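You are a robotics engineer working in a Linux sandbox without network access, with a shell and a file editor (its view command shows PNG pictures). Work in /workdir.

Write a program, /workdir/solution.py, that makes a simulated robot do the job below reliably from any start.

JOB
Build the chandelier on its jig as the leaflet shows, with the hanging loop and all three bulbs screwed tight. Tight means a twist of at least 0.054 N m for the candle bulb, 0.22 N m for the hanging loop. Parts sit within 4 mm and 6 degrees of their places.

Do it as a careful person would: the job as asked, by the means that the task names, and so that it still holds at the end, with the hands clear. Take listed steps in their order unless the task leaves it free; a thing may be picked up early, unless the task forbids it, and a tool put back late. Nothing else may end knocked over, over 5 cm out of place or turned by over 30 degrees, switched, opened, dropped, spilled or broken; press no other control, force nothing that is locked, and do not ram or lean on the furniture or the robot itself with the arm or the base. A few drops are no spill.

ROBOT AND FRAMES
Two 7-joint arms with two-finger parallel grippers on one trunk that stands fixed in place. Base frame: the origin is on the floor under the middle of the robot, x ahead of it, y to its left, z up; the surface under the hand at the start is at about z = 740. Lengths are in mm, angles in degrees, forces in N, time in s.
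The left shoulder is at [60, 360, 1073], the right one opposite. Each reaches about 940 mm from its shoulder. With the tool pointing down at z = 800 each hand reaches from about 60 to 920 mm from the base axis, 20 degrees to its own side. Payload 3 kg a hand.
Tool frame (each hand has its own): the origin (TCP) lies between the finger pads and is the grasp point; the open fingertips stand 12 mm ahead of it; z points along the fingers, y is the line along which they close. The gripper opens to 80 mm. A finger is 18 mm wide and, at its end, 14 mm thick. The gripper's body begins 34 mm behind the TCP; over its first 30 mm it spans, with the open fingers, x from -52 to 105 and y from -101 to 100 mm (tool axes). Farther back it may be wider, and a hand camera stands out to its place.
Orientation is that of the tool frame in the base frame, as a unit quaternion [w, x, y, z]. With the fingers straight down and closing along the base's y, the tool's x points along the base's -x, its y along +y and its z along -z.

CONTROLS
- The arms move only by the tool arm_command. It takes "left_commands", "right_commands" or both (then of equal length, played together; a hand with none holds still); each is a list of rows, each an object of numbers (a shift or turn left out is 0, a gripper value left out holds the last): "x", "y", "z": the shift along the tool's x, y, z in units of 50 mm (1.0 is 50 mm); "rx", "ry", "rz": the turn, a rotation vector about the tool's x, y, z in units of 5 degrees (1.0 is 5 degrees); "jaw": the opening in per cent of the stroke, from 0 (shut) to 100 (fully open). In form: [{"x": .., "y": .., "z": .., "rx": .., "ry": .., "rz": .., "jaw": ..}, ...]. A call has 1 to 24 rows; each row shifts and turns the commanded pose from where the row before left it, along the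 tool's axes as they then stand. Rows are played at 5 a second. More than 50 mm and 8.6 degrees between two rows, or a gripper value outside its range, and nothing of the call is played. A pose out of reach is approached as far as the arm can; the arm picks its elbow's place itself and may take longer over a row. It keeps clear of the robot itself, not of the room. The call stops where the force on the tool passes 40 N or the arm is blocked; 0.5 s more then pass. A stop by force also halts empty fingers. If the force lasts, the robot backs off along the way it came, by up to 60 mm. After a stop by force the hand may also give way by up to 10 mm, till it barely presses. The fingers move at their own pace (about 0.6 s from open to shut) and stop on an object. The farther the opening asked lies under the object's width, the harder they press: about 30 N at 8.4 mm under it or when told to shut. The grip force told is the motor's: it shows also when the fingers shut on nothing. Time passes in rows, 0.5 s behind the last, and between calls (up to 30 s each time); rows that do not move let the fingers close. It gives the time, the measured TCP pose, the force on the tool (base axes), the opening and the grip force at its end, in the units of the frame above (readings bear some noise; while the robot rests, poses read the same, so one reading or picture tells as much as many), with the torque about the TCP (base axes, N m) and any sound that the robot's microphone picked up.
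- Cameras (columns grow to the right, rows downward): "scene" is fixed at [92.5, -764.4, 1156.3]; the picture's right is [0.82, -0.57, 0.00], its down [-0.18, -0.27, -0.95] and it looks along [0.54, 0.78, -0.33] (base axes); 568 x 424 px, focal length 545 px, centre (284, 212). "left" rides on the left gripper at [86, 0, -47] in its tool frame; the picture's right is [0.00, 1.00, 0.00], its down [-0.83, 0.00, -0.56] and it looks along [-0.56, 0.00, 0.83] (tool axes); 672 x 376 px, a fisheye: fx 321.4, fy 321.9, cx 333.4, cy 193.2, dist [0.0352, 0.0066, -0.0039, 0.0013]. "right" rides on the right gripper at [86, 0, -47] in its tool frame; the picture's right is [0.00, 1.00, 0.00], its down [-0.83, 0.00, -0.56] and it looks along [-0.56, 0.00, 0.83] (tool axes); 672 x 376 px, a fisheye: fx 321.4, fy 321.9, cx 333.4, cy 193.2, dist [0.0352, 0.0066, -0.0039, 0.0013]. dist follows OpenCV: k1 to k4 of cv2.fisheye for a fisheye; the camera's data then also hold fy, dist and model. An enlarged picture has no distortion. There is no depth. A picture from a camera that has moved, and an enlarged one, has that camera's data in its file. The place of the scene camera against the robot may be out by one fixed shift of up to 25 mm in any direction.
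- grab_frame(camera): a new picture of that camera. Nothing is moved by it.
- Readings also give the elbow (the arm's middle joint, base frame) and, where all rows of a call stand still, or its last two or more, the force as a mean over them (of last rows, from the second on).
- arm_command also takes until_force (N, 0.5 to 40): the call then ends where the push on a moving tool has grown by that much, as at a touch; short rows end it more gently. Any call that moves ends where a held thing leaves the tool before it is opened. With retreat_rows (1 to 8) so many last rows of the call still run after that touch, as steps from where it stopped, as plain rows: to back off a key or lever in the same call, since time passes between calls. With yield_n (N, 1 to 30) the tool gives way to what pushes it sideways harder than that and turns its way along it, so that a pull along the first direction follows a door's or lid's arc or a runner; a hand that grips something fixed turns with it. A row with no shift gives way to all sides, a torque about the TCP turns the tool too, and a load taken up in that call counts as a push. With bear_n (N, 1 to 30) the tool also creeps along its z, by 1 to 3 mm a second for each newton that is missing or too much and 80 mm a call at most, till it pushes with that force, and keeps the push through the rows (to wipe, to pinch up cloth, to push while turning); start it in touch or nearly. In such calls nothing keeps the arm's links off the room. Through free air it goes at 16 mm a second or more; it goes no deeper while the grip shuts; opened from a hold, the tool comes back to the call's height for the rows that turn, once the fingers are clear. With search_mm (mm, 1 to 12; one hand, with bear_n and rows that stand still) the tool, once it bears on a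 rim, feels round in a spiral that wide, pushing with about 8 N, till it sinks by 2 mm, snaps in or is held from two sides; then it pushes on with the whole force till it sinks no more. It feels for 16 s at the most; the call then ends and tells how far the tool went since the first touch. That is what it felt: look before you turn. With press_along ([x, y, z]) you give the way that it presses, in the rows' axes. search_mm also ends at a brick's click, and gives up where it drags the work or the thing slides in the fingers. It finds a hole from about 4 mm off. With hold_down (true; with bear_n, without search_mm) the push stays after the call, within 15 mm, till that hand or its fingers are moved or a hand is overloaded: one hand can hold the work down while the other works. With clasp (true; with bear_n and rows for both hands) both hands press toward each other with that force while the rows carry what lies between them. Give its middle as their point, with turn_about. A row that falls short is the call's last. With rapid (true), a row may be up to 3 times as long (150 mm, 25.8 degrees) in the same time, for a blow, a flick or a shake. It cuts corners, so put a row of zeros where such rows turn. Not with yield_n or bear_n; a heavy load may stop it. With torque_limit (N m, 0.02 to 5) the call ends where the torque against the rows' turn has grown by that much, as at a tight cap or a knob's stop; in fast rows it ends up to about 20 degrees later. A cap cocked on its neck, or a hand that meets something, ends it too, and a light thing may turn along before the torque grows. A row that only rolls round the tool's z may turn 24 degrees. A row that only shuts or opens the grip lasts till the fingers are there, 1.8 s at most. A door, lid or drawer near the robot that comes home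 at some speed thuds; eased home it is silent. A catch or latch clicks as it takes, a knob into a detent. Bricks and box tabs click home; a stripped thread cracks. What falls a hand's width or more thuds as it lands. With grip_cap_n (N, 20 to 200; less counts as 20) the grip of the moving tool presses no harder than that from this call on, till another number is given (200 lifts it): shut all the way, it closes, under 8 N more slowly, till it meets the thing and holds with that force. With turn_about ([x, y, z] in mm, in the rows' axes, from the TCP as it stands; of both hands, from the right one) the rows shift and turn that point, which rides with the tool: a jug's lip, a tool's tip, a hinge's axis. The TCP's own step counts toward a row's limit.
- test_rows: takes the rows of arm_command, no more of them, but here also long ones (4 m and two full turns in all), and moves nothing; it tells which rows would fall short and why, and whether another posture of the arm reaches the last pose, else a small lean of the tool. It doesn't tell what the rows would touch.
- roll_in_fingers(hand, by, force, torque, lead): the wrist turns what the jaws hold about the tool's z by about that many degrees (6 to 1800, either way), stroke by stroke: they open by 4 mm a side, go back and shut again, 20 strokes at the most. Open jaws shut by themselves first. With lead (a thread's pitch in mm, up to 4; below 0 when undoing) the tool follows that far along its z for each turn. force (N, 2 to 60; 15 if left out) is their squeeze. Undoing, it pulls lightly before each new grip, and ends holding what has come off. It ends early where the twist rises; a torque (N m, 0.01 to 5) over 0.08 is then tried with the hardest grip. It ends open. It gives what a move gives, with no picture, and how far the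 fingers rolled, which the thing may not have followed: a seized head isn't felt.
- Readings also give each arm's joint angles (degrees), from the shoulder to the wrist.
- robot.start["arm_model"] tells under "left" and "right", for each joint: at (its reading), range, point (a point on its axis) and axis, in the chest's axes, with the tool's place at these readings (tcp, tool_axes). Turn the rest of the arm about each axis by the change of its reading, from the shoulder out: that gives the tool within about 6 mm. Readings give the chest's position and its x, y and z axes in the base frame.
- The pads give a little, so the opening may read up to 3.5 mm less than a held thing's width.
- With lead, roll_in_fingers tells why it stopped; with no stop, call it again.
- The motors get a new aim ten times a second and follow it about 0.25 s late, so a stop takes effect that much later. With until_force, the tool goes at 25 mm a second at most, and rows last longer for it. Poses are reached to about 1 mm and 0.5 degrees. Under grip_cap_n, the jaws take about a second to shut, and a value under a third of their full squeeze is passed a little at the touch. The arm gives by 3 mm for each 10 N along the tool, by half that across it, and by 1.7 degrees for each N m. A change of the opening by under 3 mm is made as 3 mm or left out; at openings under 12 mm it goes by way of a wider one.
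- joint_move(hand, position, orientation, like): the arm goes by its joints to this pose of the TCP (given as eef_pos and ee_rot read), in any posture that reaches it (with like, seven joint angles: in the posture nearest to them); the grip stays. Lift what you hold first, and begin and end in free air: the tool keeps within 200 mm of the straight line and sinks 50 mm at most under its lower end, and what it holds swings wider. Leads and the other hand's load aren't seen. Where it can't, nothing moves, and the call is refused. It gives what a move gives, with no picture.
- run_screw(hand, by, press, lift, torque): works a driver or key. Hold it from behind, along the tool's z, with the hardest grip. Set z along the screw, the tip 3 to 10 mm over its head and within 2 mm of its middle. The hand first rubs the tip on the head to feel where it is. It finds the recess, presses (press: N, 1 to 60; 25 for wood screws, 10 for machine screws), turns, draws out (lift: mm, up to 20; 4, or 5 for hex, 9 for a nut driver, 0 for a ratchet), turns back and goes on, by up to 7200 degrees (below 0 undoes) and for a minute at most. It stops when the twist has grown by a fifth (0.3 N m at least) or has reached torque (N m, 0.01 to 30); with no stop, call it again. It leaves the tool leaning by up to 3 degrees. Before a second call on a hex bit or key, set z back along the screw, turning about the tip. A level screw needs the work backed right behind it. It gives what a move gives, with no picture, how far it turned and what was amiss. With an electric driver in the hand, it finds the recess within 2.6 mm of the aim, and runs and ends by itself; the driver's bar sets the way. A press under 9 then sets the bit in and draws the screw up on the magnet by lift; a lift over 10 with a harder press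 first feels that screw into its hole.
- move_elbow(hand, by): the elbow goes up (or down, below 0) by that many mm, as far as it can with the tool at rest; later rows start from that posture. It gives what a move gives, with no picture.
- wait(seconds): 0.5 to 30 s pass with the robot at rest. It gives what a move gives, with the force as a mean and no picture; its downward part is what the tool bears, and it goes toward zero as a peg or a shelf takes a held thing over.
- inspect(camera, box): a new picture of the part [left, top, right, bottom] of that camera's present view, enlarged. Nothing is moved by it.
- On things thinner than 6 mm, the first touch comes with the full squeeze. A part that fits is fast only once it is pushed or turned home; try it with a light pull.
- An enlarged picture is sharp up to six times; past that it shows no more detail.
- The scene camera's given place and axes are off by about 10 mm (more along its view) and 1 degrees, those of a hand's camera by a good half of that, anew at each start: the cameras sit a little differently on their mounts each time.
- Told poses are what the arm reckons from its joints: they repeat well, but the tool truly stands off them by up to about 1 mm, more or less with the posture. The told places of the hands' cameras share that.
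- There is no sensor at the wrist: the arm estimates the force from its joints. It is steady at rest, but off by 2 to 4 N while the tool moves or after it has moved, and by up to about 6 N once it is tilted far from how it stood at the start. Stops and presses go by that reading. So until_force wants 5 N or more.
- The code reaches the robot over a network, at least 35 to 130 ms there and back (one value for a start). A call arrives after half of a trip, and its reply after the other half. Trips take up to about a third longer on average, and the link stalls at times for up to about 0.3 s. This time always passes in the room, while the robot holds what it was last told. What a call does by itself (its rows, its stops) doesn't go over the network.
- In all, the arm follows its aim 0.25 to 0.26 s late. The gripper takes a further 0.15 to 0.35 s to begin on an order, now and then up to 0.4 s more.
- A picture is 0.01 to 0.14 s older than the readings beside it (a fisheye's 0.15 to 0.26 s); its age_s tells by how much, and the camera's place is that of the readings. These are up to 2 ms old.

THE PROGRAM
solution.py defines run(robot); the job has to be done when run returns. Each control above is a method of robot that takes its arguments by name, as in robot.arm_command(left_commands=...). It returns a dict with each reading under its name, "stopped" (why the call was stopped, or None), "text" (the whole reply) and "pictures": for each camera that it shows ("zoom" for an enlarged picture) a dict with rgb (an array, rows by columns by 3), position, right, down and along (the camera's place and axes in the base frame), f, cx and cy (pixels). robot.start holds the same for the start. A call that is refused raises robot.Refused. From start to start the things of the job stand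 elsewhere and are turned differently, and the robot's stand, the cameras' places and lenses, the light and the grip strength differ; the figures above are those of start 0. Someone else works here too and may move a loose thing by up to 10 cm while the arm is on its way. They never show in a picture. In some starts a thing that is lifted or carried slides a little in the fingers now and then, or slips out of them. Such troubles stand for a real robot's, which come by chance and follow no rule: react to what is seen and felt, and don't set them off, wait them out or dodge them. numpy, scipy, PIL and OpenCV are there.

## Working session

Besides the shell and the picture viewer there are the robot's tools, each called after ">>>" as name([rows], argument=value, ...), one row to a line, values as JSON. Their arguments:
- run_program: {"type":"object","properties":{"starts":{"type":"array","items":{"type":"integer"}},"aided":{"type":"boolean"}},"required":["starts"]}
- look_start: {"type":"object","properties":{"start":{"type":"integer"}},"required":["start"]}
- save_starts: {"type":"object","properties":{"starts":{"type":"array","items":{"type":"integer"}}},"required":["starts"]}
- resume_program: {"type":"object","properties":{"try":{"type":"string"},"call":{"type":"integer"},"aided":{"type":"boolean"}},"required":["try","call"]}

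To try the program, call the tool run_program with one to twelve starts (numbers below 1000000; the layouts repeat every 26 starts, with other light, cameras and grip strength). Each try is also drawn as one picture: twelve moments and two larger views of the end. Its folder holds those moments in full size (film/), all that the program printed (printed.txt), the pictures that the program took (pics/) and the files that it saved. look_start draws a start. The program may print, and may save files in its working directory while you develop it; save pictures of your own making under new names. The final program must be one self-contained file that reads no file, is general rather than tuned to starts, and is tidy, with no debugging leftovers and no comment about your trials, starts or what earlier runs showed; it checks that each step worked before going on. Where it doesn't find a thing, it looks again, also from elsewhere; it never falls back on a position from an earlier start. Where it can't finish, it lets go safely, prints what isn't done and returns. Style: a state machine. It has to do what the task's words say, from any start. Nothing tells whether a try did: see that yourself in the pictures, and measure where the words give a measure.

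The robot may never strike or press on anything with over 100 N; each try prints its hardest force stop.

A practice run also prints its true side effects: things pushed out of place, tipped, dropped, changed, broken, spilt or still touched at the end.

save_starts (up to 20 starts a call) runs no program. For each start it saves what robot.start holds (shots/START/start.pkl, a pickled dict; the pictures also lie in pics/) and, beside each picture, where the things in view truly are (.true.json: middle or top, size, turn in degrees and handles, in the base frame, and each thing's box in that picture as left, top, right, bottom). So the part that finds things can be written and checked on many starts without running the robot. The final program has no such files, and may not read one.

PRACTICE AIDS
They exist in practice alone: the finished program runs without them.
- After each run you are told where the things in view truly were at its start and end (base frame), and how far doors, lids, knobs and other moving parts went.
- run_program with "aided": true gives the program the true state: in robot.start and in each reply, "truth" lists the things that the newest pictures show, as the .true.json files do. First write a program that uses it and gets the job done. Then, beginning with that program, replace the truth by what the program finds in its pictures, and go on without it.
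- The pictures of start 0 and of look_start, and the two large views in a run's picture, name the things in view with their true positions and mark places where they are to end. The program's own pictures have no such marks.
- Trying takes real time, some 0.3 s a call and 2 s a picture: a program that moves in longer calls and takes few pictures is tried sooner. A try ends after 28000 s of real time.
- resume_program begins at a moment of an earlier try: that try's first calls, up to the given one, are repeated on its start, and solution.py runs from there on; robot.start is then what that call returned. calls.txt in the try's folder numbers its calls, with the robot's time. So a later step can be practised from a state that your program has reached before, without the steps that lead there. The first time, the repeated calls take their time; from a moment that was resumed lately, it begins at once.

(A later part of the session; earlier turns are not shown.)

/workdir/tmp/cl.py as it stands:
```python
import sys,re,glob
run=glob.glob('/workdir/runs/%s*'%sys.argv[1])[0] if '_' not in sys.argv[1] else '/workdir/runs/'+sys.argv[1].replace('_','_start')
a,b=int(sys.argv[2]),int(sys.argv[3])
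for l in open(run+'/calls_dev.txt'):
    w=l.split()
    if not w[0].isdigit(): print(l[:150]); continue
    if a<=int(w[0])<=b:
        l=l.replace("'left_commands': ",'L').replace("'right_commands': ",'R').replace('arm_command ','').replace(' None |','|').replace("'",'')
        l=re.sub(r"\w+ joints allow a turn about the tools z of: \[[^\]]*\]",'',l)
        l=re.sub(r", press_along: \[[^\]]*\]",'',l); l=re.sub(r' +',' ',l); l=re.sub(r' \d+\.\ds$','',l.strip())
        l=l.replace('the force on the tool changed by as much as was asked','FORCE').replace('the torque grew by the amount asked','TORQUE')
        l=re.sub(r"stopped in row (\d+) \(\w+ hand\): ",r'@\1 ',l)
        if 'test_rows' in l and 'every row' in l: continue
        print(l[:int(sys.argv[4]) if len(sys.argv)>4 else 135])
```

```bash
cd /workdir && cat src/k_machine.py; cat tmp/dev.py tmp/full.py
```

```text
# ---------------------------------------------------------------------------------------------
# The job
# ---------------------------------------------------------------------------------------------

class State(Enum):
    FIND_JIG = auto()
    CALIBRATE = auto()
    SURVEY = auto()
    PLAN = auto()
    FETCH = auto()
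    HAND_OVER = auto()
    PUT_ASIDE = auto()
    INSERT = auto()
    SCREW = auto()
    TRUE_UP = auto()
    RECOVER = auto()
    PUT_BACK = auto()
    SEARCH = auto()
    FINISH = auto()
    GIVE_UP = auto()
    END = auto()


class Builder:
    """The state machine. Each state is the method of its name, which returns the next state."""
    SURVEYS = ((0, 180), (60, 150), (-60, 210))
    MOST_FAILURES, MOST_TRIES = 12, 3

    def __init__(self, robot):
        self.mishaps = (StepFailed, robot.Refused, ValueError, LookupError)
        self.shop = Workshop(robot)
        self.planner = Planner(self.shop)
        self.views = []
        self.seat = self.move = self.origin = self.failed = self.trouble = None
        self.lost = self.lost_at = None
        self.failures = self.tries = self.surveys = 0

    def run(self):
        state = State.FIND_JIG
        while state is not State.END:
            try:
                state = getattr(self, state.name.lower())()
            except self.mishaps as failure:
                self.failed, self.trouble = state, failure
                self.failures += 1
                state = State.RECOVER if self.failures < self.MOST_FAILURES else State.GIVE_UP
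            except CannotFinish as reason:
                self.trouble, state = reason, State.GIVE_UP

    def find_jig(self):
        find_jig(self.shop)
        return State.CALIBRATE

    def calibrate(self):
        for arm in self.shop.arms[::-1]:
            if not arm.calibrated:
                self.views += calibrate(self.shop, arm)
                self.views += overview(self.shop, arm, *self.SURVEYS[0])
        return State.SURVEY

    def survey(self):
        """Finds all parts that are not known; each further round looks from other places."""
        shop = self.shop
        if not self.views:
            for arm in shop.arms:
                self.views += overview(shop, arm, *self.SURVEYS[self.surveys])
        missing = take_stock(shop, self.views, bool(shop.seats or self.surveys))
        if shop.seats:
            missing = take_fallen(shop, self.views, missing, self.lost_at, 450)
        self.views, self.surveys = [], self.surveys + 1
        if missing and self.surveys < len(self.SURVEYS):
            return State.SURVEY
        if missing := [kind for kind in missing if kind not in FIXTURES]:
            raise CannotFinish("not found: " + ", ".join(missing))
        if not shop.seats:
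            shop.lay_out()
        self.surveys = 0
        return State.PLAN

    def plan(self):
        self.seat, self.tries = self.shop.next_seat(), 0
        if self.seat is None:
            return State.FINISH
        if self.seat.part:
            return State.SCREW
        self.move = self.planner.next_plan(self.seat)
        return State.FETCH

    def fetch(self):
        move = self.move
        move.arm.trying, self.origin = move.tool, move.part.pose
        fetch(self.shop, move)
        move.arm.trying = None
        return self.onward()

    def onward(self):
        if self.move.spot:
            return State.PUT_ASIDE
        return State.INSERT if self.shop.holder() is self.move.placer else State.HAND_OVER

    def hand_over(self):
        hand_over(self.shop, self.move.arm, self.move.grip)
        return State.INSERT

    def put_aside(self):
        put_down(self.shop, self.move.arm, self.move.hold, [self.move.spot], 30)
        return State.PLAN

    def insert(self):
        arm, part, seat = self.move.placer, self.move.part, self.seat
        insert(self.shop, arm, seat)
        if seat.thread:
            seat.part = part
            return State.SCREW
        let_go(self.shop, arm, part, opening_for(TOP_HOLDS[part.kind]))
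        self.confirm(arm, part)
        return State.PLAN

    def screw(self):
        arm = screw_tight(self.shop, self.seat)
        if arm is None:
            return State.SCREW
        self.confirm(arm, self.seat.part)
        return State.TRUE_UP if self.shop.next_seat().kind == "shade" else State.PLAN

    def true_up(self):
        for seat in self.shop.seats:
            if seat.kind == "bulb":
                true_up(self.shop, seat)
        return State.PLAN

    def confirm(self, arm, part):
        check_seated(self.shop, arm, self.seat, part)
        self.seat.part, self.seat.done = part, True
        arm.trying, self.failures = None, 0

    def take_note(self):
        """After a failed step: notes what the hands still hold, and what not to try again."""
        self.shop.arms[0].settle()
        if isinstance(self.trouble, PartLost):
            self.lost = self.trouble.part
        for arm in self.shop.arms:
            arm.aim = arm.pose
            if arm.load and not arm.holds():
                self.lost, arm.load.pose = arm.load, arm.pose * arm.grip
                arm.load = arm.grip = None
            if arm.trying and not self.lost:
                arm.failures.append(arm.trying)
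            arm.trying = None

    def recover(self):
        self.take_note()
        if self.lost:
            return State.SEARCH
        if self.shop.holder():
            self.tries += 1
            return self.onward() if self.tries < self.MOST_TRIES else State.PUT_BACK
        if self.failed in (State.FIND_JIG, State.CALIBRATE, State.SURVEY):
            return self.failed
        return State.PLAN

    def put_back(self):
        shop, arm = self.shop, self.shop.holder()
        part, hold, origin = arm.load, self.move.hold, self.origin
        if arm is not self.move.arm:
            hold, origin = TOP_HOLDS[part.kind], Pose(origin(part.shape.middle))
        spots = [spot for _, spot in self.planner.spots(part, origin)]
        if part.kind == "arm" and origin is self.origin and is_upright(origin):
            spots = [origin]
        put_down(shop, arm, hold, spots, 180)
        return State.PLAN

    def search(self):
        """Looks for a lost part: on its seat, then round where it was last, then everywhere."""
        shop, part, seat = self.shop, self.lost, self.seat
        self.lost_at = place = vec(*part.pose(part.shape.middle)[:2], TABLE)
        if part in shop.things:
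            shop.things.remove(part)
        shop.unseat(part)
        views = look_round(shop, place)
        self.lost = None
        at_seat = part.kind == seat.kind and flat_distance(part.pose.p, seat.goal.p) < 60
        if at_seat and (found := find_on_seat(shop, seat, views)):
            shop.things.append(found)
            if seat.thread or seat.bears(found.pose):
                seat.part, seat.done = found, not seat.thread
        check_neighbours(shop, views, place)
        missing = take_fallen(shop, views, take_stock(shop, views, True, place), place, 200)
        return State.SURVEY if missing else State.PLAN

    def finish(self):
        for arm in self.shop.arms:
            self.shop.park(arm)
        print("The chandelier is built.")
        return State.END

    def give_up(self):
        for free_hand in (self.put_back, self.put_back, lambda: set_down_here(self.shop)):
            try:
                self.take_note()
                if self.shop.holder():
                    free_hand()
                for arm in self.shop.arms:
                    self.shop.park(arm)
                break
            except self.mishaps as failure:
                print(f"While stopping: {failure}.")
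        undone = [seat.kind for seat in self.shop.seats if not seat.done] or ["everything"]
        print(f"Stopped: {self.trouble}. Not done: {', '.join(undone)}.")
        return State.END


def run(robot):
    Builder(robot).run()

# ---- development harness ----
import pickle, os, time, traceback, sys
np.set_printoptions(suppress=True, precision=1, linewidth=200)
LOG = open('dev.txt', 'w') if __name__ != 'offline' else sys.stdout
def log(*a):
    print(*a, file=LOG); LOG.flush()
COUNT = [0]
TRUTH = {}
class Spy:
    def __init__(s, robot):
        s.r = robot; s.start = robot.start; s.Refused = robot.Refused; s.calls = open('calls_dev.txt', 'w')
    def __getattr__(s, name):
        def f(**k):
            t = time.time()
            try:
                r = getattr(s.r, name)(**k)
            except s.r.Refused as e:
                print(COUNT[0], 'REFUSED', name, e, file=s.calls); s.calls.flush(); raise
            COUNT[0] += 1
            h = k.get('hand') or k.get('camera') or ('left' if 'left_commands' in k else 'right')
            o = {a: (len(b) if a.endswith('commands') else b) for a, b in k.items()}
            if h + '_eef_pos' in r and name not in ('inspect', 'grab_frame', 'test_rows'):
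                print(COUNT[0], '%.1f' % r['time'], name, o, 'p', np.array(r[h + '_eef_pos']), 'F', np.array(r[h + '_force']), 'M', r[h + '_moment'], 'w', r[h + '_grip_width'], r[h + '_finger_force'], r['stopped'], 'q', np.array(r[h + '_joint angles']).round().astype(int).tolist(), 'e', np.array(r[h + '_elbow']).round().astype(int).tolist(),
                      '|', ' '.join(l for l in r['text'].split('\n') if not l.startswith(('left_', 'right_', 'time', 'chest'))) [:400], '%.1fs' % (time.time() - t), file=s.calls)
            else:
                print(COUNT[0], name, o, r['text'][:200].replace('\n', ' ') if name == 'test_rows' else '', '%.1fs' % (time.time() - t), file=s.calls)
            s.calls.flush()
            if r.get('truth') is not None: TRUTH['now'] = r['truth']
            return r
        return f
_view = Arm.view
def _keep(self, data):
    v = _view(self, data)
    z = dict(data, hand=self.name, tool=(v.tool.p, v.tool.R), width=self.width, bias=self.bias, mount=(self.mount.p, self.mount.R), truth=TRUTH.get('now'), n=COUNT[0])
    z['jpg'] = cv2.imencode('.png', z.pop('rgb')[:, :, ::-1])[1]
    os.makedirs('v', exist_ok=True) if False else None
    pickle.dump(z, open('v%04d.pkl' % COUNT[0], 'wb'))
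    v.n = COUNT[0]
    return v
Arm.view = _keep
_fit = fit_shape
FITS = []
def fit_shape(shape, views, guess, spread, frame=None, others=(), search=0.0):
    f = _fit(shape, views, guess, spread, frame, others, search)
    name = next((k for k, s in SHAPES.items() if s is shape), '?')
    ns = [getattr(v, 'n', 0) for v in views]
    log('   fit', name, ns, 'at', f.pose.p, 'd', f.pose.p - guess.p, 'r', turn_of(f.pose.R @ guess.R.T), 'score %.2f' % f.score)
    FITS.append((name, ns, (guess.p, guess.R), (f.pose.p, f.pose.R), f.score))
    pickle.dump(FITS, open('fits.pkl', 'wb'))
    return f
def _state(self):
    s=self.shop
    return dict(things=[(t.kind,t.pose.p,t.pose.R) for t in s.things],seats=[(s.things.index(x.part) if x.part in s.things else None,x.done) for x in s.seats],
      arms=[((a.mount.p,a.mount.R),a.bias,a.parked,a.lane) for a in s.arms],area=s.area,call=COUNT[0]+BASE[0],start={k:v for k,v in START.items()})
BASE=[0]; START={}
def _wrap(name):
    f=getattr(Builder,name)
    def g(self):
        rd=self.shop.arms[0].readings
        if name=='plan':
            pickle.dump(_state(self),open('st%04d.pkl'%(COUNT[0]+BASE[0]),'wb'))
        log('##',name,'call',COUNT[0]+BASE[0],'t',rd['time'],self.seat.kind if self.seat else '',('TROUBLE: %s'%self.trouble)[:260] if name in('recover','give_up') else '')
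        if name=='recover': print('R',COUNT[0]+BASE[0],self.failed.name,self.seat.kind if self.seat else '',str(self.trouble)[:60])
        r=f(self)
        if name=='plan' and r is State.FETCH:
            p=self.move; log('   PLAN',p.part.kind,p.part.pose.p,p.arm.name,'az %.0f tilt %.0f'%(bearing(p.tool.R[:,0]),angle_between(p.tool.axis,-UP)),p.hold,p.placer.name,p.spot.p if p.spot else 'seat','%.1f'%p.cost)
        if name=='calibrate':
            for a in self.shop.arms: log('CAL',a.name,a.mount.p,turn_of(a.mount.R).round(2).tolist(),a.bias,self.shop.jig.pose.p)
        if name=='survey' and not os.path.exists('stock.pkl'): pickle.dump([(t.kind,t.pose.p,t.pose.R) for t in self.shop.things],open('stock.pkl','wb'))
        if name in('insert','screw','fetch','hand_over','put_aside'): tr(self.move.part.kind if self.move else self.seat.kind)
        return r
    setattr(Builder,name,g)
for _s in State:
    if _s is not State.END: _wrap(_s.name.lower())
def tr(name):
    t=TRUTH.get('now') or []
    t=t['things'] if isinstance(t,dict) else t
    if t: log('   truth',[(x['centre'],x['yaw'],x['tilt']) for x in t if name in x['name']])
def run(robot):
    spy=Spy(robot); st=None
    if 'arm_model' not in robot.start or 'left' not in robot.start.get('pictures',{}) or robot.start['time']>0:
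        st=pickle.load(open(open('/workdir/tmp/resume.txt').read().strip(),'rb'))
        spy.start=dict(robot.start,**st['start']); BASE[0]=COUNT[0]=st['call']; BASE[0]=0
    START.update(arm_model=spy.start['arm_model'],pictures={h:dict(spy.start['pictures'][h],rgb=np.zeros((376,672,0),np.uint8)) for h in HANDS})
    b=Builder(spy); s=b.shop
    try:
        if st:
            s.things=[Thing(k,Pose(p,R)) for k,p,R in st['things']]; T=s.things; s.set_jig(T[0].pose); s.things=T; s.jig=T[0]; s.lay_out(); s.area=st['area']
            for x,(i,d) in zip(s.seats,st['seats']): x.part,x.done=(None if i is None else s.things[i]),d
            for a,(m,bias,parked,lane) in zip(s.arms,st['arms']): a.mount,a.bias,a.parked,a.lane,a.calibrated=Pose(*m),bias,parked,lane,True; a.aim=a.pose
            b.find_jig=lambda:State.PLAN
        b.run()
        log('## END',s.arms[0].readings['time'],time.process_time())
    except Exception: log(traceback.format_exc()); print('EXC')
```

>>> run_program(starts=[88,99,85,107,118,121], aided=true)

```text
start 88: the program ran to its end; ended at 2548 s after 1670 calls; force stops 0; side effects: none; picture: runs/045_start88/film.png
truly, at the start (base frame, mm): chandelier arm middle [767.0, 310.0, 803.0], turned -180.0 degrees; brass cup middle [555.0, 45.0, 747.0], turned -118.0 degrees; candle sleeve middle [508.0, 252.0, 765.0], turned 83.0 degrees; glass shade middle [811.0, -108.0, 795.0], turned -159.0 degrees; chandelier arm middle [767.0, 380.0, 803.0], turned -180.0 degrees; brass cup middle [599.0, 372.0, 747.0], turned -106.0 degrees; candle sleeve middle [542.0, 201.0, 765.0], turned 26.0 degrees; glass shade middle [899.0, 82.0, 795.0], turned 12.0 degrees; chandelier arm middle [767.0, 450.0, 803.0], turned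 -180.0 degrees; brass cup middle [649.0, 248.0, 747.0], turned 137.0 degrees; candle sleeve middle [737.0, 231.0, 765.0], turned -6.0 degrees; glass shade middle [650.0, -230.0, 795.0], turned -47.0 degrees; hub cover middle [570.0, -80.0, 755.0], turned 63.0 degrees; stem column middle [812.0, -4.0, 777.0], turned -134.0 degrees; brass collar middle [545.0, -209.0, 752.0], turned -126.0 degrees; candle bulb middle [906.0, 161.0, 757.0], turned 115.0 degrees
truly, at the end (base frame, mm): chandelier arm middle [788.0, 100.0, 819.0], turned 0.0 degrees; brass cup middle [649.0, 209.0, 823.0], turned -150.0 degrees; candle sleeve middle [648.0, 209.0, 846.0], turned 173.0 degrees; glass shade middle [648.0, -8.0, 875.0], turned -59.0 degrees; chandelier arm middle [672.0, 33.0, 818.0], turned -120.0 degrees; brass cup middle [648.0, -8.0, 823.0], turned -125.0 degrees; candle sleeve middle [648.0, -8.0, 846.0], turned 97.0 degrees; glass shade middle [835.0, 101.0, 876.0], turned 44.0 degrees; chandelier arm middle [672.0, 168.0, 818.0], turned 119.0 degrees; brass cup middle [834.0, 101.0, 824.0], turned 108.0 degrees; candle sleeve middle [834.0, 100.0, 847.0], turned 117.0 degrees; glass shade middle [648.0, 208.0, 875.0], turned -147.0 degrees; hub cover middle [710.0, 100.0, 827.0], turned -67.0 degrees; stem column middle [710.0, 100.0, 879.0], turned -105.0 degrees; brass collar middle [710.0, 100.0, 929.0], turned 121.0 degrees; candle bulb middle [649.0, 210.0, 891.0], turned -93.0 degrees
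R 288 FETCH hub there is no room for the hand at the loop
R 337 PUT_ASIDE hub the loop is not where it should be
R 800 INSERT cup the left hand cannot bring the cup to its seat
R 801 INSERT cup the left hand cannot bring the cup to its seat
R 802 INSERT cup the left hand cannot bring the cup to its seat
The chandelier is built.

start 99: the program ran to its end; ended at 2231 s after 1445 calls; force stops 0; side effects: none; picture: runs/045_start99/film.png
truly, at the start (base frame, mm): chandelier arm middle [517.0, 60.0, 803.0], turned -180.0 degrees; brass cup middle [335.0, 286.0, 747.0], turned 180.0 degrees; candle sleeve middle [345.0, -19.0, 765.0], turned 98.0 degrees; glass shade middle [566.0, -436.0, 795.0], turned 14.0 degrees; chandelier arm middle [517.0, 130.0, 803.0], turned -180.0 degrees; brass cup middle [537.0, -24.0, 747.0], turned 173.0 degrees; candle sleeve middle [288.0, -68.0, 765.0], turned 146.0 degrees; glass shade middle [290.0, -318.0, 795.0], turned 117.0 degrees; chandelier arm middle [517.0, 200.0, 803.0], turned -180.0 degrees; brass cup middle [266.0, 110.0, 747.0], turned 140.0 degrees; candle sleeve middle [469.0, -12.0, 765.0], turned 179.0 degrees; glass shade middle [393.0, -372.0, 795.0], turned -70.0 degrees; hub cover middle [320.0, -190.0, 755.0], turned -43.0 degrees; stem column middle [754.0, -217.0, 777.0], turned 146.0 degrees; brass collar middle [393.0, -462.0, 752.0], turned 144.0 degrees; candle bulb middle [599.0, -301.0, 757.0], turned -14.0 degrees
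truly, at the end (base frame, mm): chandelier arm middle [423.0, -217.0, 818.0], turned -119.0 degrees; brass cup middle [399.0, -42.0, 824.0], turned 151.0 degrees; candle sleeve middle [400.0, -259.0, 846.0], turned -90.0 degrees; glass shade middle [399.0, -41.0, 876.0], turned 94.0 degrees; chandelier arm middle [422.0, -83.0, 818.0], turned 119.0 degrees; brass cup middle [401.0, -258.0, 824.0], turned -13.0 degrees; candle sleeve middle [584.0, -149.0, 847.0], turned -62.0 degrees; glass shade middle [584.0, -149.0, 877.0], turned 96.0 degrees; chandelier arm middle [537.0, -149.0, 819.0], turned 0.0 degrees; brass cup middle [584.0, -149.0, 825.0], turned -129.0 degrees; candle sleeve middle [399.0, -42.0, 847.0], turned 179.0 degrees; glass shade middle [400.0, -259.0, 876.0], turned 20.0 degrees; hub cover middle [460.0, -150.0, 827.0], turned -72.0 degrees; stem column middle [460.0, -150.0, 879.0], turned -44.0 degrees; brass collar middle [460.0, -150.0, 929.0], turned -166.0 degrees; candle bulb middle [400.0, -259.0, 891.0], turned -1.0 degrees
R 287 INSERT arm the right arm did not get through: stopped in row 4 (right h
The chandelier is built.

start 85: the program ran to its end; ended at 2387 s after 1575 calls; force stops 0; side effects: none; picture: runs/045_start85/film.png
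truly, at the start (base frame, mm): chandelier arm middle [567.0, 110.0, 803.0], turned -180.0 degrees; brass cup middle [412.0, 122.0, 747.0], turned -28.0 degrees; candle sleeve middle [343.0, -155.0, 765.0], turned -18.0 degrees; glass shade middle [512.0, -238.0, 795.0], turned -44.0 degrees; chandelier arm middle [567.0, 180.0, 803.0], turned -180.0 degrees; brass cup middle [633.0, -86.0, 747.0], turned -163.0 degrees; candle sleeve middle [634.0, -14.0, 765.0], turned -162.0 degrees; glass shade middle [710.0, -370.0, 795.0], turned 96.0 degrees; chandelier arm middle [567.0, 250.0, 803.0], turned -180.0 degrees; brass cup middle [406.0, 270.0, 747.0], turned -19.0 degrees; candle sleeve middle [380.0, 47.0, 765.0], turned 23.0 degrees; glass shade middle [539.0, -563.0, 795.0], turned -38.0 degrees; hub cover middle [402.0, -288.0, 755.0], turned 31.0 degrees; stem column middle [401.0, -192.0, 777.0], turned 34.0 degrees; brass collar middle [662.0, -298.0, 752.0], turned -94.0 degrees; candle bulb middle [743.0, -473.0, 757.0], turned 21.0 degrees
truly, at the end (base frame, mm): chandelier arm middle [471.0, -167.0, 818.0], turned -119.0 degrees; brass cup middle [634.0, -99.0, 823.0], turned -47.0 degrees; candle sleeve middle [635.0, -99.0, 846.0], turned 35.0 degrees; glass shade middle [447.0, 9.0, 877.0], turned -34.0 degrees; chandelier arm middle [471.0, -33.0, 819.0], turned 120.0 degrees; brass cup middle [448.0, 8.0, 825.0], turned -71.0 degrees; candle sleeve middle [448.0, 8.0, 847.0], turned -150.0 degrees; glass shade middle [636.0, -99.0, 875.0], turned 6.0 degrees; chandelier arm middle [587.0, -99.0, 818.0], turned 1.0 degrees; brass cup middle [449.0, -208.0, 824.0], turned 173.0 degrees; candle sleeve middle [448.0, -209.0, 846.0], turned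 -145.0 degrees; glass shade middle [449.0, -208.0, 876.0], turned -9.0 degrees; hub cover middle [510.0, -100.0, 827.0], turned 60.0 degrees; stem column middle [509.0, -99.0, 879.0], turned 61.0 degrees; brass collar middle [509.0, -100.0, 929.0], turned -149.0 degrees; candle bulb middle [635.0, -99.0, 891.0], turned 77.0 degrees
The chandelier is built.

start 107: the program ran to its end; ended at 2301 s after 1432 calls; force stops 0; side effects: none; picture: runs/045_start107/film.png
truly, at the start (base frame, mm): chandelier arm middle [717.0, 260.0, 803.0], turned -180.0 degrees; brass cup middle [514.0, 90.0, 747.0], turned 129.0 degrees; candle sleeve middle [819.0, 197.0, 765.0], turned 73.0 degrees; glass shade middle [518.0, -53.0, 795.0], turned 162.0 degrees; chandelier arm middle [717.0, 330.0, 803.0], turned -180.0 degrees; brass cup middle [580.0, 233.0, 747.0], turned 6.0 degrees; candle sleeve middle [546.0, 453.0, 765.0], turned -112.0 degrees; glass shade middle [540.0, -363.0, 795.0], turned 60.0 degrees; chandelier arm middle [717.0, 400.0, 803.0], turned -180.0 degrees; brass cup middle [644.0, 518.0, 747.0], turned 86.0 degrees; candle sleeve middle [735.0, 156.0, 765.0], turned -180.0 degrees; glass shade middle [902.0, -288.0, 795.0], turned 93.0 degrees; hub cover middle [639.0, -72.0, 755.0], turned -80.0 degrees; stem column middle [829.0, -421.0, 777.0], turned -174.0 degrees; brass collar middle [620.0, -418.0, 752.0], turned -70.0 degrees; candle bulb middle [557.0, -182.0, 757.0], turned 34.0 degrees
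truly, at the end (base frame, mm): chandelier arm middle [623.0, 118.0, 818.0], turned 118.0 degrees; brass cup middle [601.0, 159.0, 824.0], turned 60.0 degrees; candle sleeve middle [597.0, -56.0, 848.0], turned -46.0 degrees; glass shade middle [600.0, 160.0, 876.0], turned 162.0 degrees; chandelier arm middle [620.0, -16.0, 819.0], turned -121.0 degrees; brass cup middle [597.0, -56.0, 825.0], turned -23.0 degrees; candle sleeve middle [785.0, 49.0, 847.0], turned -1.0 degrees; glass shade middle [596.0, -56.0, 877.0], turned 111.0 degrees; chandelier arm middle [737.0, 49.0, 818.0], turned -1.0 degrees; brass cup middle [785.0, 49.0, 824.0], turned -54.0 degrees; candle sleeve middle [601.0, 160.0, 847.0], turned -78.0 degrees; glass shade middle [786.0, 49.0, 876.0], turned -57.0 degrees; hub cover middle [660.0, 51.0, 827.0], turned -144.0 degrees; stem column middle [660.0, 50.0, 879.0], turned -90.0 degrees; brass collar middle [660.0, 51.0, 929.0], turned 93.0 degrees; candle bulb middle [785.0, 49.0, 892.0], turned -114.0 degrees
R 410 FETCH collar the collar is not where it should be
R 1140 FETCH bulb there is no room for the hand at the bulb
The chandelier is built.

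start 118: the program ran to its end; ended at 2117 s after 1383 calls; force stops 0; side effects: none; picture: runs/045_start118/film.png
truly, at the start (base frame, mm): chandelier arm middle [617.0, 160.0, 803.0], turned -180.0 degrees; brass cup middle [696.0, -37.0, 747.0], turned 73.0 degrees; candle sleeve middle [405.0, 36.0, 765.0], turned -25.0 degrees; glass shade middle [806.0, -192.0, 795.0], turned 102.0 degrees; chandelier arm middle [617.0, 230.0, 803.0], turned -180.0 degrees; brass cup middle [409.0, 127.0, 747.0], turned -160.0 degrees; candle sleeve middle [421.0, -35.0, 765.0], turned 38.0 degrees; glass shade middle [689.0, -235.0, 795.0], turned 114.0 degrees; chandelier arm middle [617.0, 300.0, 803.0], turned -180.0 degrees; brass cup middle [531.0, 406.0, 747.0], turned -119.0 degrees; candle sleeve middle [612.0, 382.0, 765.0], turned 128.0 degrees; glass shade middle [664.0, -333.0, 795.0], turned 90.0 degrees; hub cover middle [468.0, -285.0, 755.0], turned -93.0 degrees; stem column middle [565.0, -170.0, 777.0], turned 36.0 degrees; brass collar middle [372.0, -435.0, 752.0], turned -170.0 degrees; candle bulb middle [469.0, -468.0, 757.0], turned -75.0 degrees
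truly, at the end (base frame, mm): chandelier arm middle [522.0, -117.0, 818.0], turned -120.0 degrees; brass cup middle [498.0, 58.0, 825.0], turned -25.0 degrees; candle sleeve middle [498.0, 58.0, 847.0], turned 87.0 degrees; glass shade middle [498.0, 58.0, 877.0], turned -88.0 degrees; chandelier arm middle [521.0, 17.0, 819.0], turned 120.0 degrees; brass cup middle [684.0, -51.0, 823.0], turned 66.0 degrees; candle sleeve middle [498.0, -158.0, 846.0], turned 51.0 degrees; glass shade middle [685.0, -53.0, 875.0], turned -137.0 degrees; chandelier arm middle [637.0, -50.0, 818.0], turned 0.0 degrees; brass cup middle [499.0, -158.0, 823.0], turned -128.0 degrees; candle sleeve middle [685.0, -51.0, 846.0], turned -57.0 degrees; glass shade middle [499.0, -157.0, 875.0], turned 70.0 degrees; hub cover middle [561.0, -50.0, 827.0], turned 66.0 degrees; stem column middle [559.0, -50.0, 879.0], turned 56.0 degrees; brass collar middle [559.0, -50.0, 929.0], turned -127.0 degrees; candle bulb middle [686.0, -50.0, 891.0], turned 86.0 degrees
R 373 INSERT collar the right arm did not get through: stopped in row 5 (right h
The chandelier is built.

start 121: the program ran to its end; ended at 2099 s after 1343 calls; force stops 0; side effects: none; picture: runs/045_start121/film.png
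truly, at the start (base frame, mm): chandelier arm middle [617.0, 210.0, 803.0], turned -180.0 degrees; brass cup middle [379.0, 232.0, 747.0], turned -97.0 degrees; candle sleeve middle [632.0, 119.0, 765.0], turned 162.0 degrees; glass shade middle [767.0, -77.0, 795.0], turned -82.0 degrees; chandelier arm middle [617.0, 280.0, 803.0], turned -180.0 degrees; brass cup middle [474.0, 255.0, 747.0], turned 170.0 degrees; candle sleeve middle [404.0, 311.0, 765.0], turned -157.0 degrees; glass shade middle [808.0, -303.0, 795.0], turned -80.0 degrees; chandelier arm middle [617.0, 350.0, 803.0], turned -180.0 degrees; brass cup middle [519.0, 492.0, 747.0], turned 162.0 degrees; candle sleeve middle [404.0, 416.0, 765.0], turned -70.0 degrees; glass shade middle [662.0, -402.0, 795.0], turned -13.0 degrees; hub cover middle [739.0, 21.0, 755.0], turned 161.0 degrees; stem column middle [482.0, -284.0, 777.0], turned 37.0 degrees; brass collar middle [434.0, -449.0, 752.0], turned -78.0 degrees; candle bulb middle [559.0, 102.0, 756.0], turned 101.0 degrees
truly, at the end (base frame, mm): chandelier arm middle [520.0, -66.0, 818.0], turned -121.0 degrees; brass cup middle [496.0, -107.0, 824.0], turned -26.0 degrees; candle sleeve middle [500.0, 108.0, 848.0], turned 73.0 degrees; glass shade middle [500.0, 109.0, 877.0], turned -82.0 degrees; chandelier arm middle [523.0, 67.0, 819.0], turned 119.0 degrees; brass cup middle [500.0, 108.0, 825.0], turned 140.0 degrees; candle sleeve middle [496.0, -107.0, 847.0], turned 143.0 degrees; glass shade middle [496.0, -108.0, 876.0], turned 120.0 degrees; chandelier arm middle [637.0, -1.0, 818.0], turned 0.0 degrees; brass cup middle [684.0, -1.0, 824.0], turned -172.0 degrees; candle sleeve middle [684.0, -1.0, 847.0], turned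 -18.0 degrees; glass shade middle [685.0, -2.0, 876.0], turned -174.0 degrees; hub cover middle [560.0, 0.0, 827.0], turned 75.0 degrees; stem column middle [559.0, 0.0, 879.0], turned 116.0 degrees; brass collar middle [560.0, -1.0, 929.0], turned -38.0 degrees; candle bulb middle [495.0, -107.0, 892.0], turned -36.0 degrees
The chandelier is built.
```

```bash
cd /workdir/runs/045_start88; ls | grep -v "^v0\|^v1\|^st" ; cd /workdir/tmp; cat ev.py | head -30; python3 cl.py 045_99 280 290 330; echo; python3 cl.py 045_118 366 376 330
```

```text
calls.txt
calls_dev.txt
dev.txt
film
film.png
fits.pkl
pics
printed.txt
solution.py
import sys
run,a,b=sys.argv[1],int(sys.argv[2]),int(sys.argv[3]); on=False
for l in open('/workdir/runs/%s/dev.txt'%run.replace('_','_start')):
    if l.startswith('## ') and 'END' not in l and 'INJECT' not in l: on=a<=int(l.split()[3])<=b
    if on and (len(sys.argv)>4 or 'truth' not in l): print(l.rstrip()[:230])
280 437.0 {R1, until_force: 12} p [470.1 60.6 885. ] F [0.6 0. 1.1] M [-0.23, -0.04, 0.11] w 35.4 0.0 None q [45, 24, 2, 113, -10, 51, -35] e [203, -212, 1327] |
281 437.8 {R1, until_force: 12} p [471.2 60.6 879.6] F [ 0.6 -0.4 0.9] M [-0.3, 0.16, -0.05] w 35.4 0.1 None q [45, 25, 2, 113, -10, 50, -36] e [205, -210, 1324] |
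282 439.7 {R7, until_force: 8} p [470.5 60.5 848. ] F [ 1.2 -0.2 1.2] M [-0.18, 0.06, 0.11] w 35.4 0.0 None q [45, 28, 2, 113, -11, 47, -35] e [215, -200, 1312] |
283 440.8 {R1} p [470.6 60.5 848. ] F [ 1.3 -0.1 1.3] M [-0.18, 0.08, 0.11] w 17.3 23.7 None q [45, 28, 2, 113, -11, 47, -35] e [215, -200, 1312] |
284 442.0 {R3} p [470. 60.9 882.6] F [ 0. 0.7 -1.4] M [-0.36, 0.03, 0.08] w 17.3 24.0 None q [45, 25, 3, 113, -10, 50, -36] e [204, -212, 1326] |
285 inspect {camera: right, box: [78, 166, 380, 376]}
287 443.9 {R24} p [469.9 60.6 973.8] F [ 0.8 -0.1 -0.1] M [-0.21, 0.04, 0.04] w 0.0 16.8 @4 the held thing left the tool; the commanded pose is now the measured one q [44, 16, 4, 110, -9, 61, -37] e [178, -239, 1352] | @4 the held thing left the tool; the commanded pose is now the measured one
288 445.0 wait {seconds: 0.5} p [469.9 60.7 974. ] F [0.7 0.1 0.2] M [-0.22, 0.02, 0.03] w 0.0 16.8 None q [44, 17, 4, 110, -9, 61, -37] e [178, -239, 1352] |
290 449.7 {R20} p [ 419.8 -440.2 1052.7] F [-0.3 0.4 0. ] M [-0.22, 0.0, 0.04] w 0.0 17.1 None q [11, -33, -21, 152, -16, 60, -23] e [-42, -410, 1379] |

366 555.2 {R1, until_force: 12} p [ 373.1 -434.5 791.4] F [-1.2 1.5 0.5] M [-0.2, -0.03, 0.28] w 54.4 0.0 None q [-16, 8, 2, 162, -2, 20, -1] e [181, -391, 1375] |
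367 556.0 {R1, until_force: 12} p [ 372.7 -434.4 784.6] F [-0.3 0.6 0.5] M [-0.02, -0.05, 0.19] w 54.4 0.0 None q [-15, 9, 1, 162, -4, 18, 0] e [188, -393, 1372] |
368 557.8 {R6, until_force: 8} p [ 372.4 -434.8 755.1] F [-0.3 0.8 -0.8] M [-0.08, -0.01, 0.32] w 54.4 0.1 None q [-13, 16, -1, 161, -3, 12, -1] e [223, -398, 1353] |
369 559.4 {R1} p [ 372.1 -435. 754.9] F [-0.3 0.9 -0.6] M [-0.08, -0.02, 0.26] w 35.0 22.3 None q [-13, 16, -1, 161, -3, 12, -1] e [223, -398, 1353] |
370 560.6 {R3} p [ 371.5 -435.6 789.3] F [-0.7 1. -1.2] M [-0.2, 0.0, 0.01] w 35.0 21.9 None q [-13, 8, 0, 163, -2, 19, -2] e [183, -390, 1374] |
371 inspect {camera: right, box: [245, 237, 441, 376]}
373 562.3 {R22} p [ 373.5 -431.3 887.5] F [-0.6 1. -0.3] M [-0.22, -0.29, 0.2] w 0.0 16.0 @5 the held thing left the tool; the commanded pose is now the measured one q [-13, -13, 0, 164, -1, 39, -2] e [68, -362, 1399] | @5 the held thing left the tool; the commanded pose is now the measured one
374 563.4 wait {seconds: 0.5} p [ 373.7 -431.3 887.5] F [-0.9 0.8 -0.4] M [-0.22, -0.32, 0.18] w 0.0 15.8 None q [-13, -13, 0, 164, -1, 39, -2] e [69, -362, 1399] |
376 565.3 {R6} p [ 341.8 -431.1 969.2] F [ 0.3 1.8 -0.4] M [-0.11, 0.08, 0.21] w 0.0 15.9 None q [-12, -29, -1, 162, -4, 62, -10] e [-20, -344, 1389] |
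```

View /workdir/runs/045_start88/film.png

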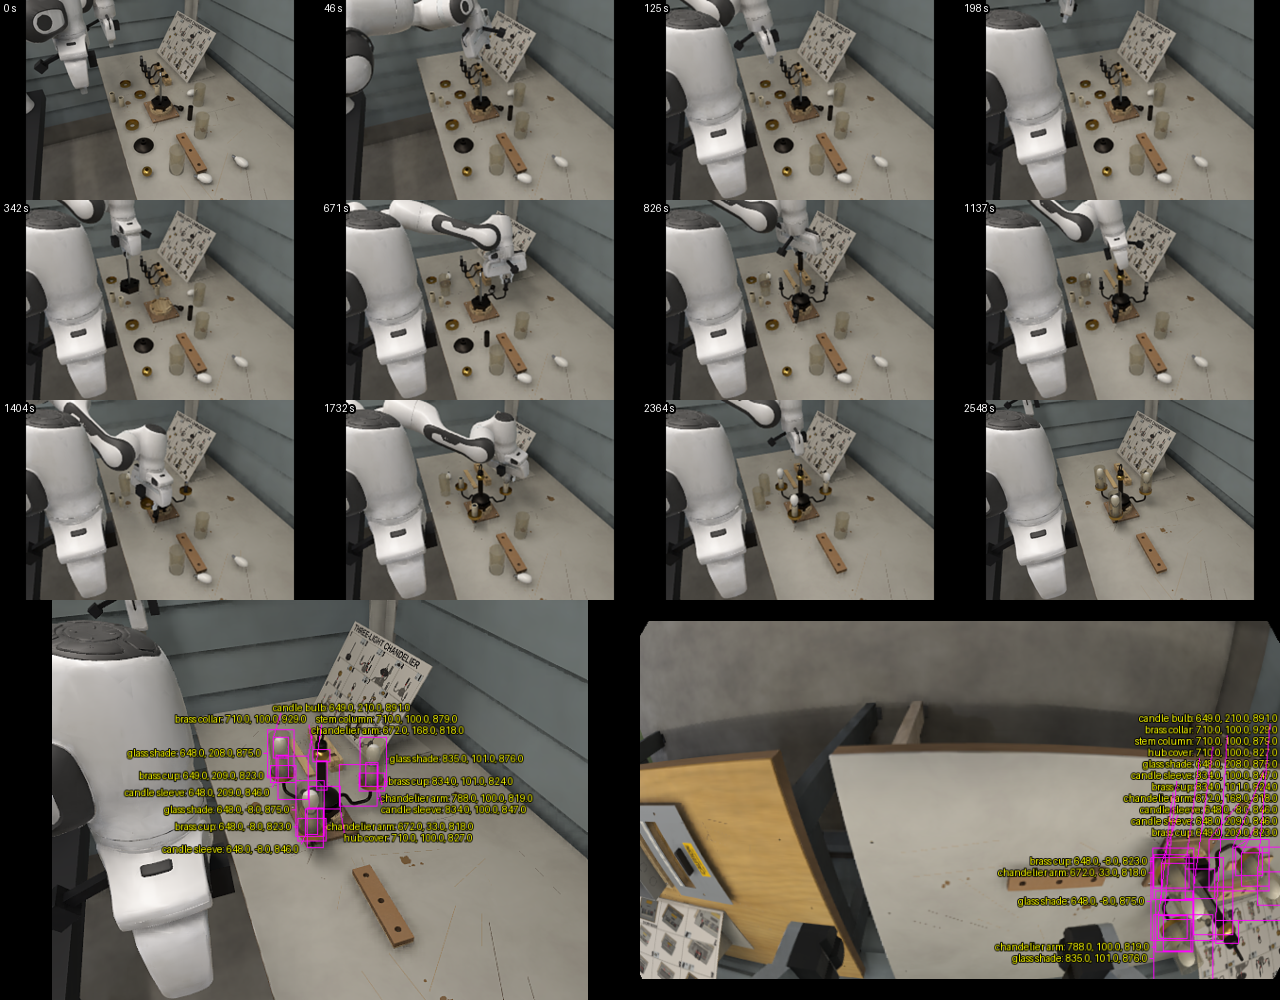

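```bash
cd /workdir/tmp; python3 ev.py 045_88 260 420 | grep -v "^   fit"; echo ...; python3 ev.py 045_88 770 880 | grep -v "^   fit"; python3 cl.py 045_88 790 812 260
```

```text
## put_aside call 265 t 430.4 hub
## plan call 280 t 451.7 hub
   PLAN loop [802.6  58.4 754.4] left az -69 tilt 32 Hold(height=2, width=26, aside=0, gap=4) left [ 644.5 -129.8  756.8] 112.9
## fetch call 280 t 451.7 hub
## recover call 288 t 479.7 hub TROUBLE: there is no room for the hand at the loop
## plan call 289 t 481.2 hub
   PLAN column [812.9  -4.7 739.7] left az 140 tilt 20 Hold(height=71, width=22, aside=0, gap=9) left [ 658.  -110.1  740. ] 19.4
## fetch call 289 t 481.2 hub
## put_aside call 303 t 504.5 hub
## plan call 314 t 517.8 hub
   PLAN loop [801.4  58.4 753.9] left az -3 tilt 15 Hold(height=24, width=51, aside=0, gap=9) left [821.  260.  756.8] 179.5
## fetch call 314 t 517.8 hub
## put_aside call 327 t 546.4 hub
## recover call 337 t 560.8 hub TROUBLE: the loop is not where it should be
## search call 338 t 562.2 hub
## plan call 364 t 603.6 hub
   PLAN hub [582.4 139.9 709.4] left az 10 tilt 0 Hold(height=195, width=10, aside=0, gap=9) left seat 1.8
## fetch call 364 t 603.6 hub
## insert call 376 t 618.4 hub
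## plan call 391 t 637.9 hub
   PLAN arm [719.7 310.5 747.9] left az 90 tilt 20 Hold(height=101, width=17, aside=0, gap=9) left seat 7.9
## fetch call 391 t 637.9 arm
## insert call 404 t 653.2 arm
...
## plan call 788 t 1270.5 loop
   PLAN cup [533.4 439.6 739.5] left az -80 tilt 30 Hold(height=15, width=60, aside=0, gap=9) left seat 49.5
## fetch call 788 t 1270.5 cup
## insert call 800 t 1294.4 cup
## recover call 800 t 1294.4 cup TROUBLE: the left hand cannot bring the cup to its seat
## insert call 801 t 1295.7 cup
## recover call 801 t 1295.7 cup TROUBLE: the left hand cannot bring the cup to its seat
## insert call 802 t 1296.8 cup
## recover call 802 t 1296.8 cup TROUBLE: the left hand cannot bring the cup to its seat
## put_back call 803 t 1297.9 cup
## plan call 815 t 1313.8 cup
   PLAN cup [ 533.3 -110.6  740.3] left az -150 tilt 30 Hold(height=15, width=60, aside=0, gap=9) left seat 49.5
## fetch call 815 t 1313.8 cup
## insert call 827 t 1331.8 cup
## plan call 841 t 1352.1 cup
   PLAN cup [555.1  45.2 739.7] left az 160 tilt 0 Hold(height=15, width=60, aside=0, gap=9) left seat 4.7
## fetch call 841 t 1352.1 cup
## insert call 854 t 1368.2 cup
## plan call 867 t 1384.6 cup
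   PLAN cup [598.8 372.5 739.9] left az 40 tilt 10 Hold(height=15, width=60, aside=0, gap=9) left seat 5.6
## fetch call 867 t 1384.6 cup
## insert call 879 t 1398.4 cup
791 1284.0 {L24} p [583.3 344.6 904. ] F [ 1.8 -1.7 2.4] M [0.26, -0.01, 0.01] w 78.1 0.0 None q [-7, 10, 6, 135, 34, 35, 5] e [196, 369, 1370] |
792 1286.6 {L10} p [533.9 438.5 889.9] F [ 2.6 -0.7 3.2] M [0.22, 0.01, -0.01] w 78.1 0.1 None q [-14, 10, -3, 136, 44, 47, 50] e [189, 396, 1371] |
793 1288.3 {L6} p [533.5 438.7 785.1] F [ 0.9 -1.6 4. ] M [0.47, 0.06, 0.18] w 78.1 0.0 None q [-15, 25, 0, 133, 54, 38, 37] e [261, 413, 1325] |
794 inspect {camera: left, box: [223, 188, 444, 376]}
795 1289.3 {L1, until_force: 12} p [534. 438.5 781.9] F [ 0.2 -2.6 4.1] M [0.57, -0.01, 0.18] w 78.1 0.0 None q [-15, 26, 0, 133, 54, 38, 37] e [264, 414, 1323] |
796 1290.1 {L1, until_force: 12} p [534.3 438.1 775.5] F [ 1.8 -1.4 4.4] M [0.48, 0.12, 0.14] w 78.1 0.1 None q [-15, 26, 0, 132, 55, 38, 35] e [268, 416, 1319] |
797 1291.4 {L4, until_force: 8} p [533.4 438.4 757.2] F [ 0.6 -0.4 4.5] M [0.24, 0.11, 0.18] w 78.1 0.0 None q [-16, 29, 1, 131, 57, 36, 33] e [279, 420, 1308] |
798 1293.2 {L1} p [533.4 438.4 757.3] F [ 0.7 -0.5 4.5] M [0.27, 0.12, 0.19] w 59.2 23.2 None q [-16, 29, 1, 131, 57, 36, 33] e [279, 420, 1308] |
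799 1294.4 {L3} p [533.2 438.4 791.3] F [-0.6 -1. 1.7] M [0.21, -0.02, -0.05] w 59.2 22.8 None q [-15, 24, 0, 134, 54, 39, 37] e [257, 413, 1328] |
800 inspect {camera: left, box: [204, 197, 471, 376]}
801 1295.7 wait {seconds: 0.5} p [ 400.1 -370. 1080.3] F [ 2.1 0.3 -0.6] M [0.22, 0.61, 0.07] w 45.9 0.1 None q [-1, -38, 0, 153, 0, 66, -1] e [-71, -358, 1372] |
802 1296.8 wait {seconds: 0.5} p [ 400.1 -370. 1080.3] F [ 2.1 0.5 -0.6] M [0.21, 0.6, 0.08] w 45.9 0.1 None q [-1, -38, 0, 153, 0, 66, -1] e [-71, -358, 1372] |
803 1297.9 wait {seconds: 0.5} p [ 400.1 -370. 1080.3] F [ 2.1 0.4 -0.5] M [0.22, 0.6, 0.08] w 45.9 0.0 None q [-1, -38, 0, 153, 0, 66, -1] e [-71, -358, 1372] |
805 1303.4 {L24} p [ 536. -110.1 889.1] F [ 2.2 -0.3 -0.1] M [0.1, 0.25, 0.03] w 59.2 23.2 None q [22, 42, 19, 88, 17, 65, 60] e [298, 232, 1257] |
806 1304.3 {L2} p [ 535.6 -110.4 888.6] F [ 1.9 -0.5 0. ] M [0.14, 0.25, 0.02] w 59.2 23.3 None q [22, 42, 19, 88, 17, 65, 60] e [297, 232, 1257] |
807 1305.6 joint_move {hand: left, position: [535.5999999999902, -110.39999999999085, 888.5999999999922], orientation: [-0.2559456173338598, -0.2519464670630205, 0.9308022255383774, -0.06798555460430611], like: [35.86262166293566, 40.16115828043113, 2.42500000
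808 1306.4 joint_move {hand: left, position: [535.5999999999905, -110.39999999999176, 888.5999999999931], orientation: [-0.25594561733386045, -0.2519464670630194, 0.9308022255383775, -0.06798555460430736], like: [37.7631600380903, 40.16103082121051, 4.58651255
809 1308.2 {L6} p [ 533.7 -110.7 783.9] F [1.4 2.9 2.4] M [-0.11, 0.04, 0.24] w 59.2 23.3 None q [37, 51, 2, 85, 31, 61, 48] e [296, 180, 1210] |
810 inspect {camera: left, box: [204, 197, 471, 376]}
811 1310.3 {L7, until_force: 12} p [ 533.5 -110.4 759.6] F [ 1. -0.1 3.9] M [0.13, -0.11, 0.01] w 59.2 22.4 None q [37, 54, 2, 84, 32, 59, 48] e [301, 176, 1195] |
812 1311.3 {L2, until_force: 5} p [ 533.6 -110.9 757.4] F [0.5 0.7 5.3] M [-0.05, -0.1, 0.06] w 59.2 22.7 None q [37, 54, 2, 84, 32, 59, 48] e [301, 176, 1193] |
```

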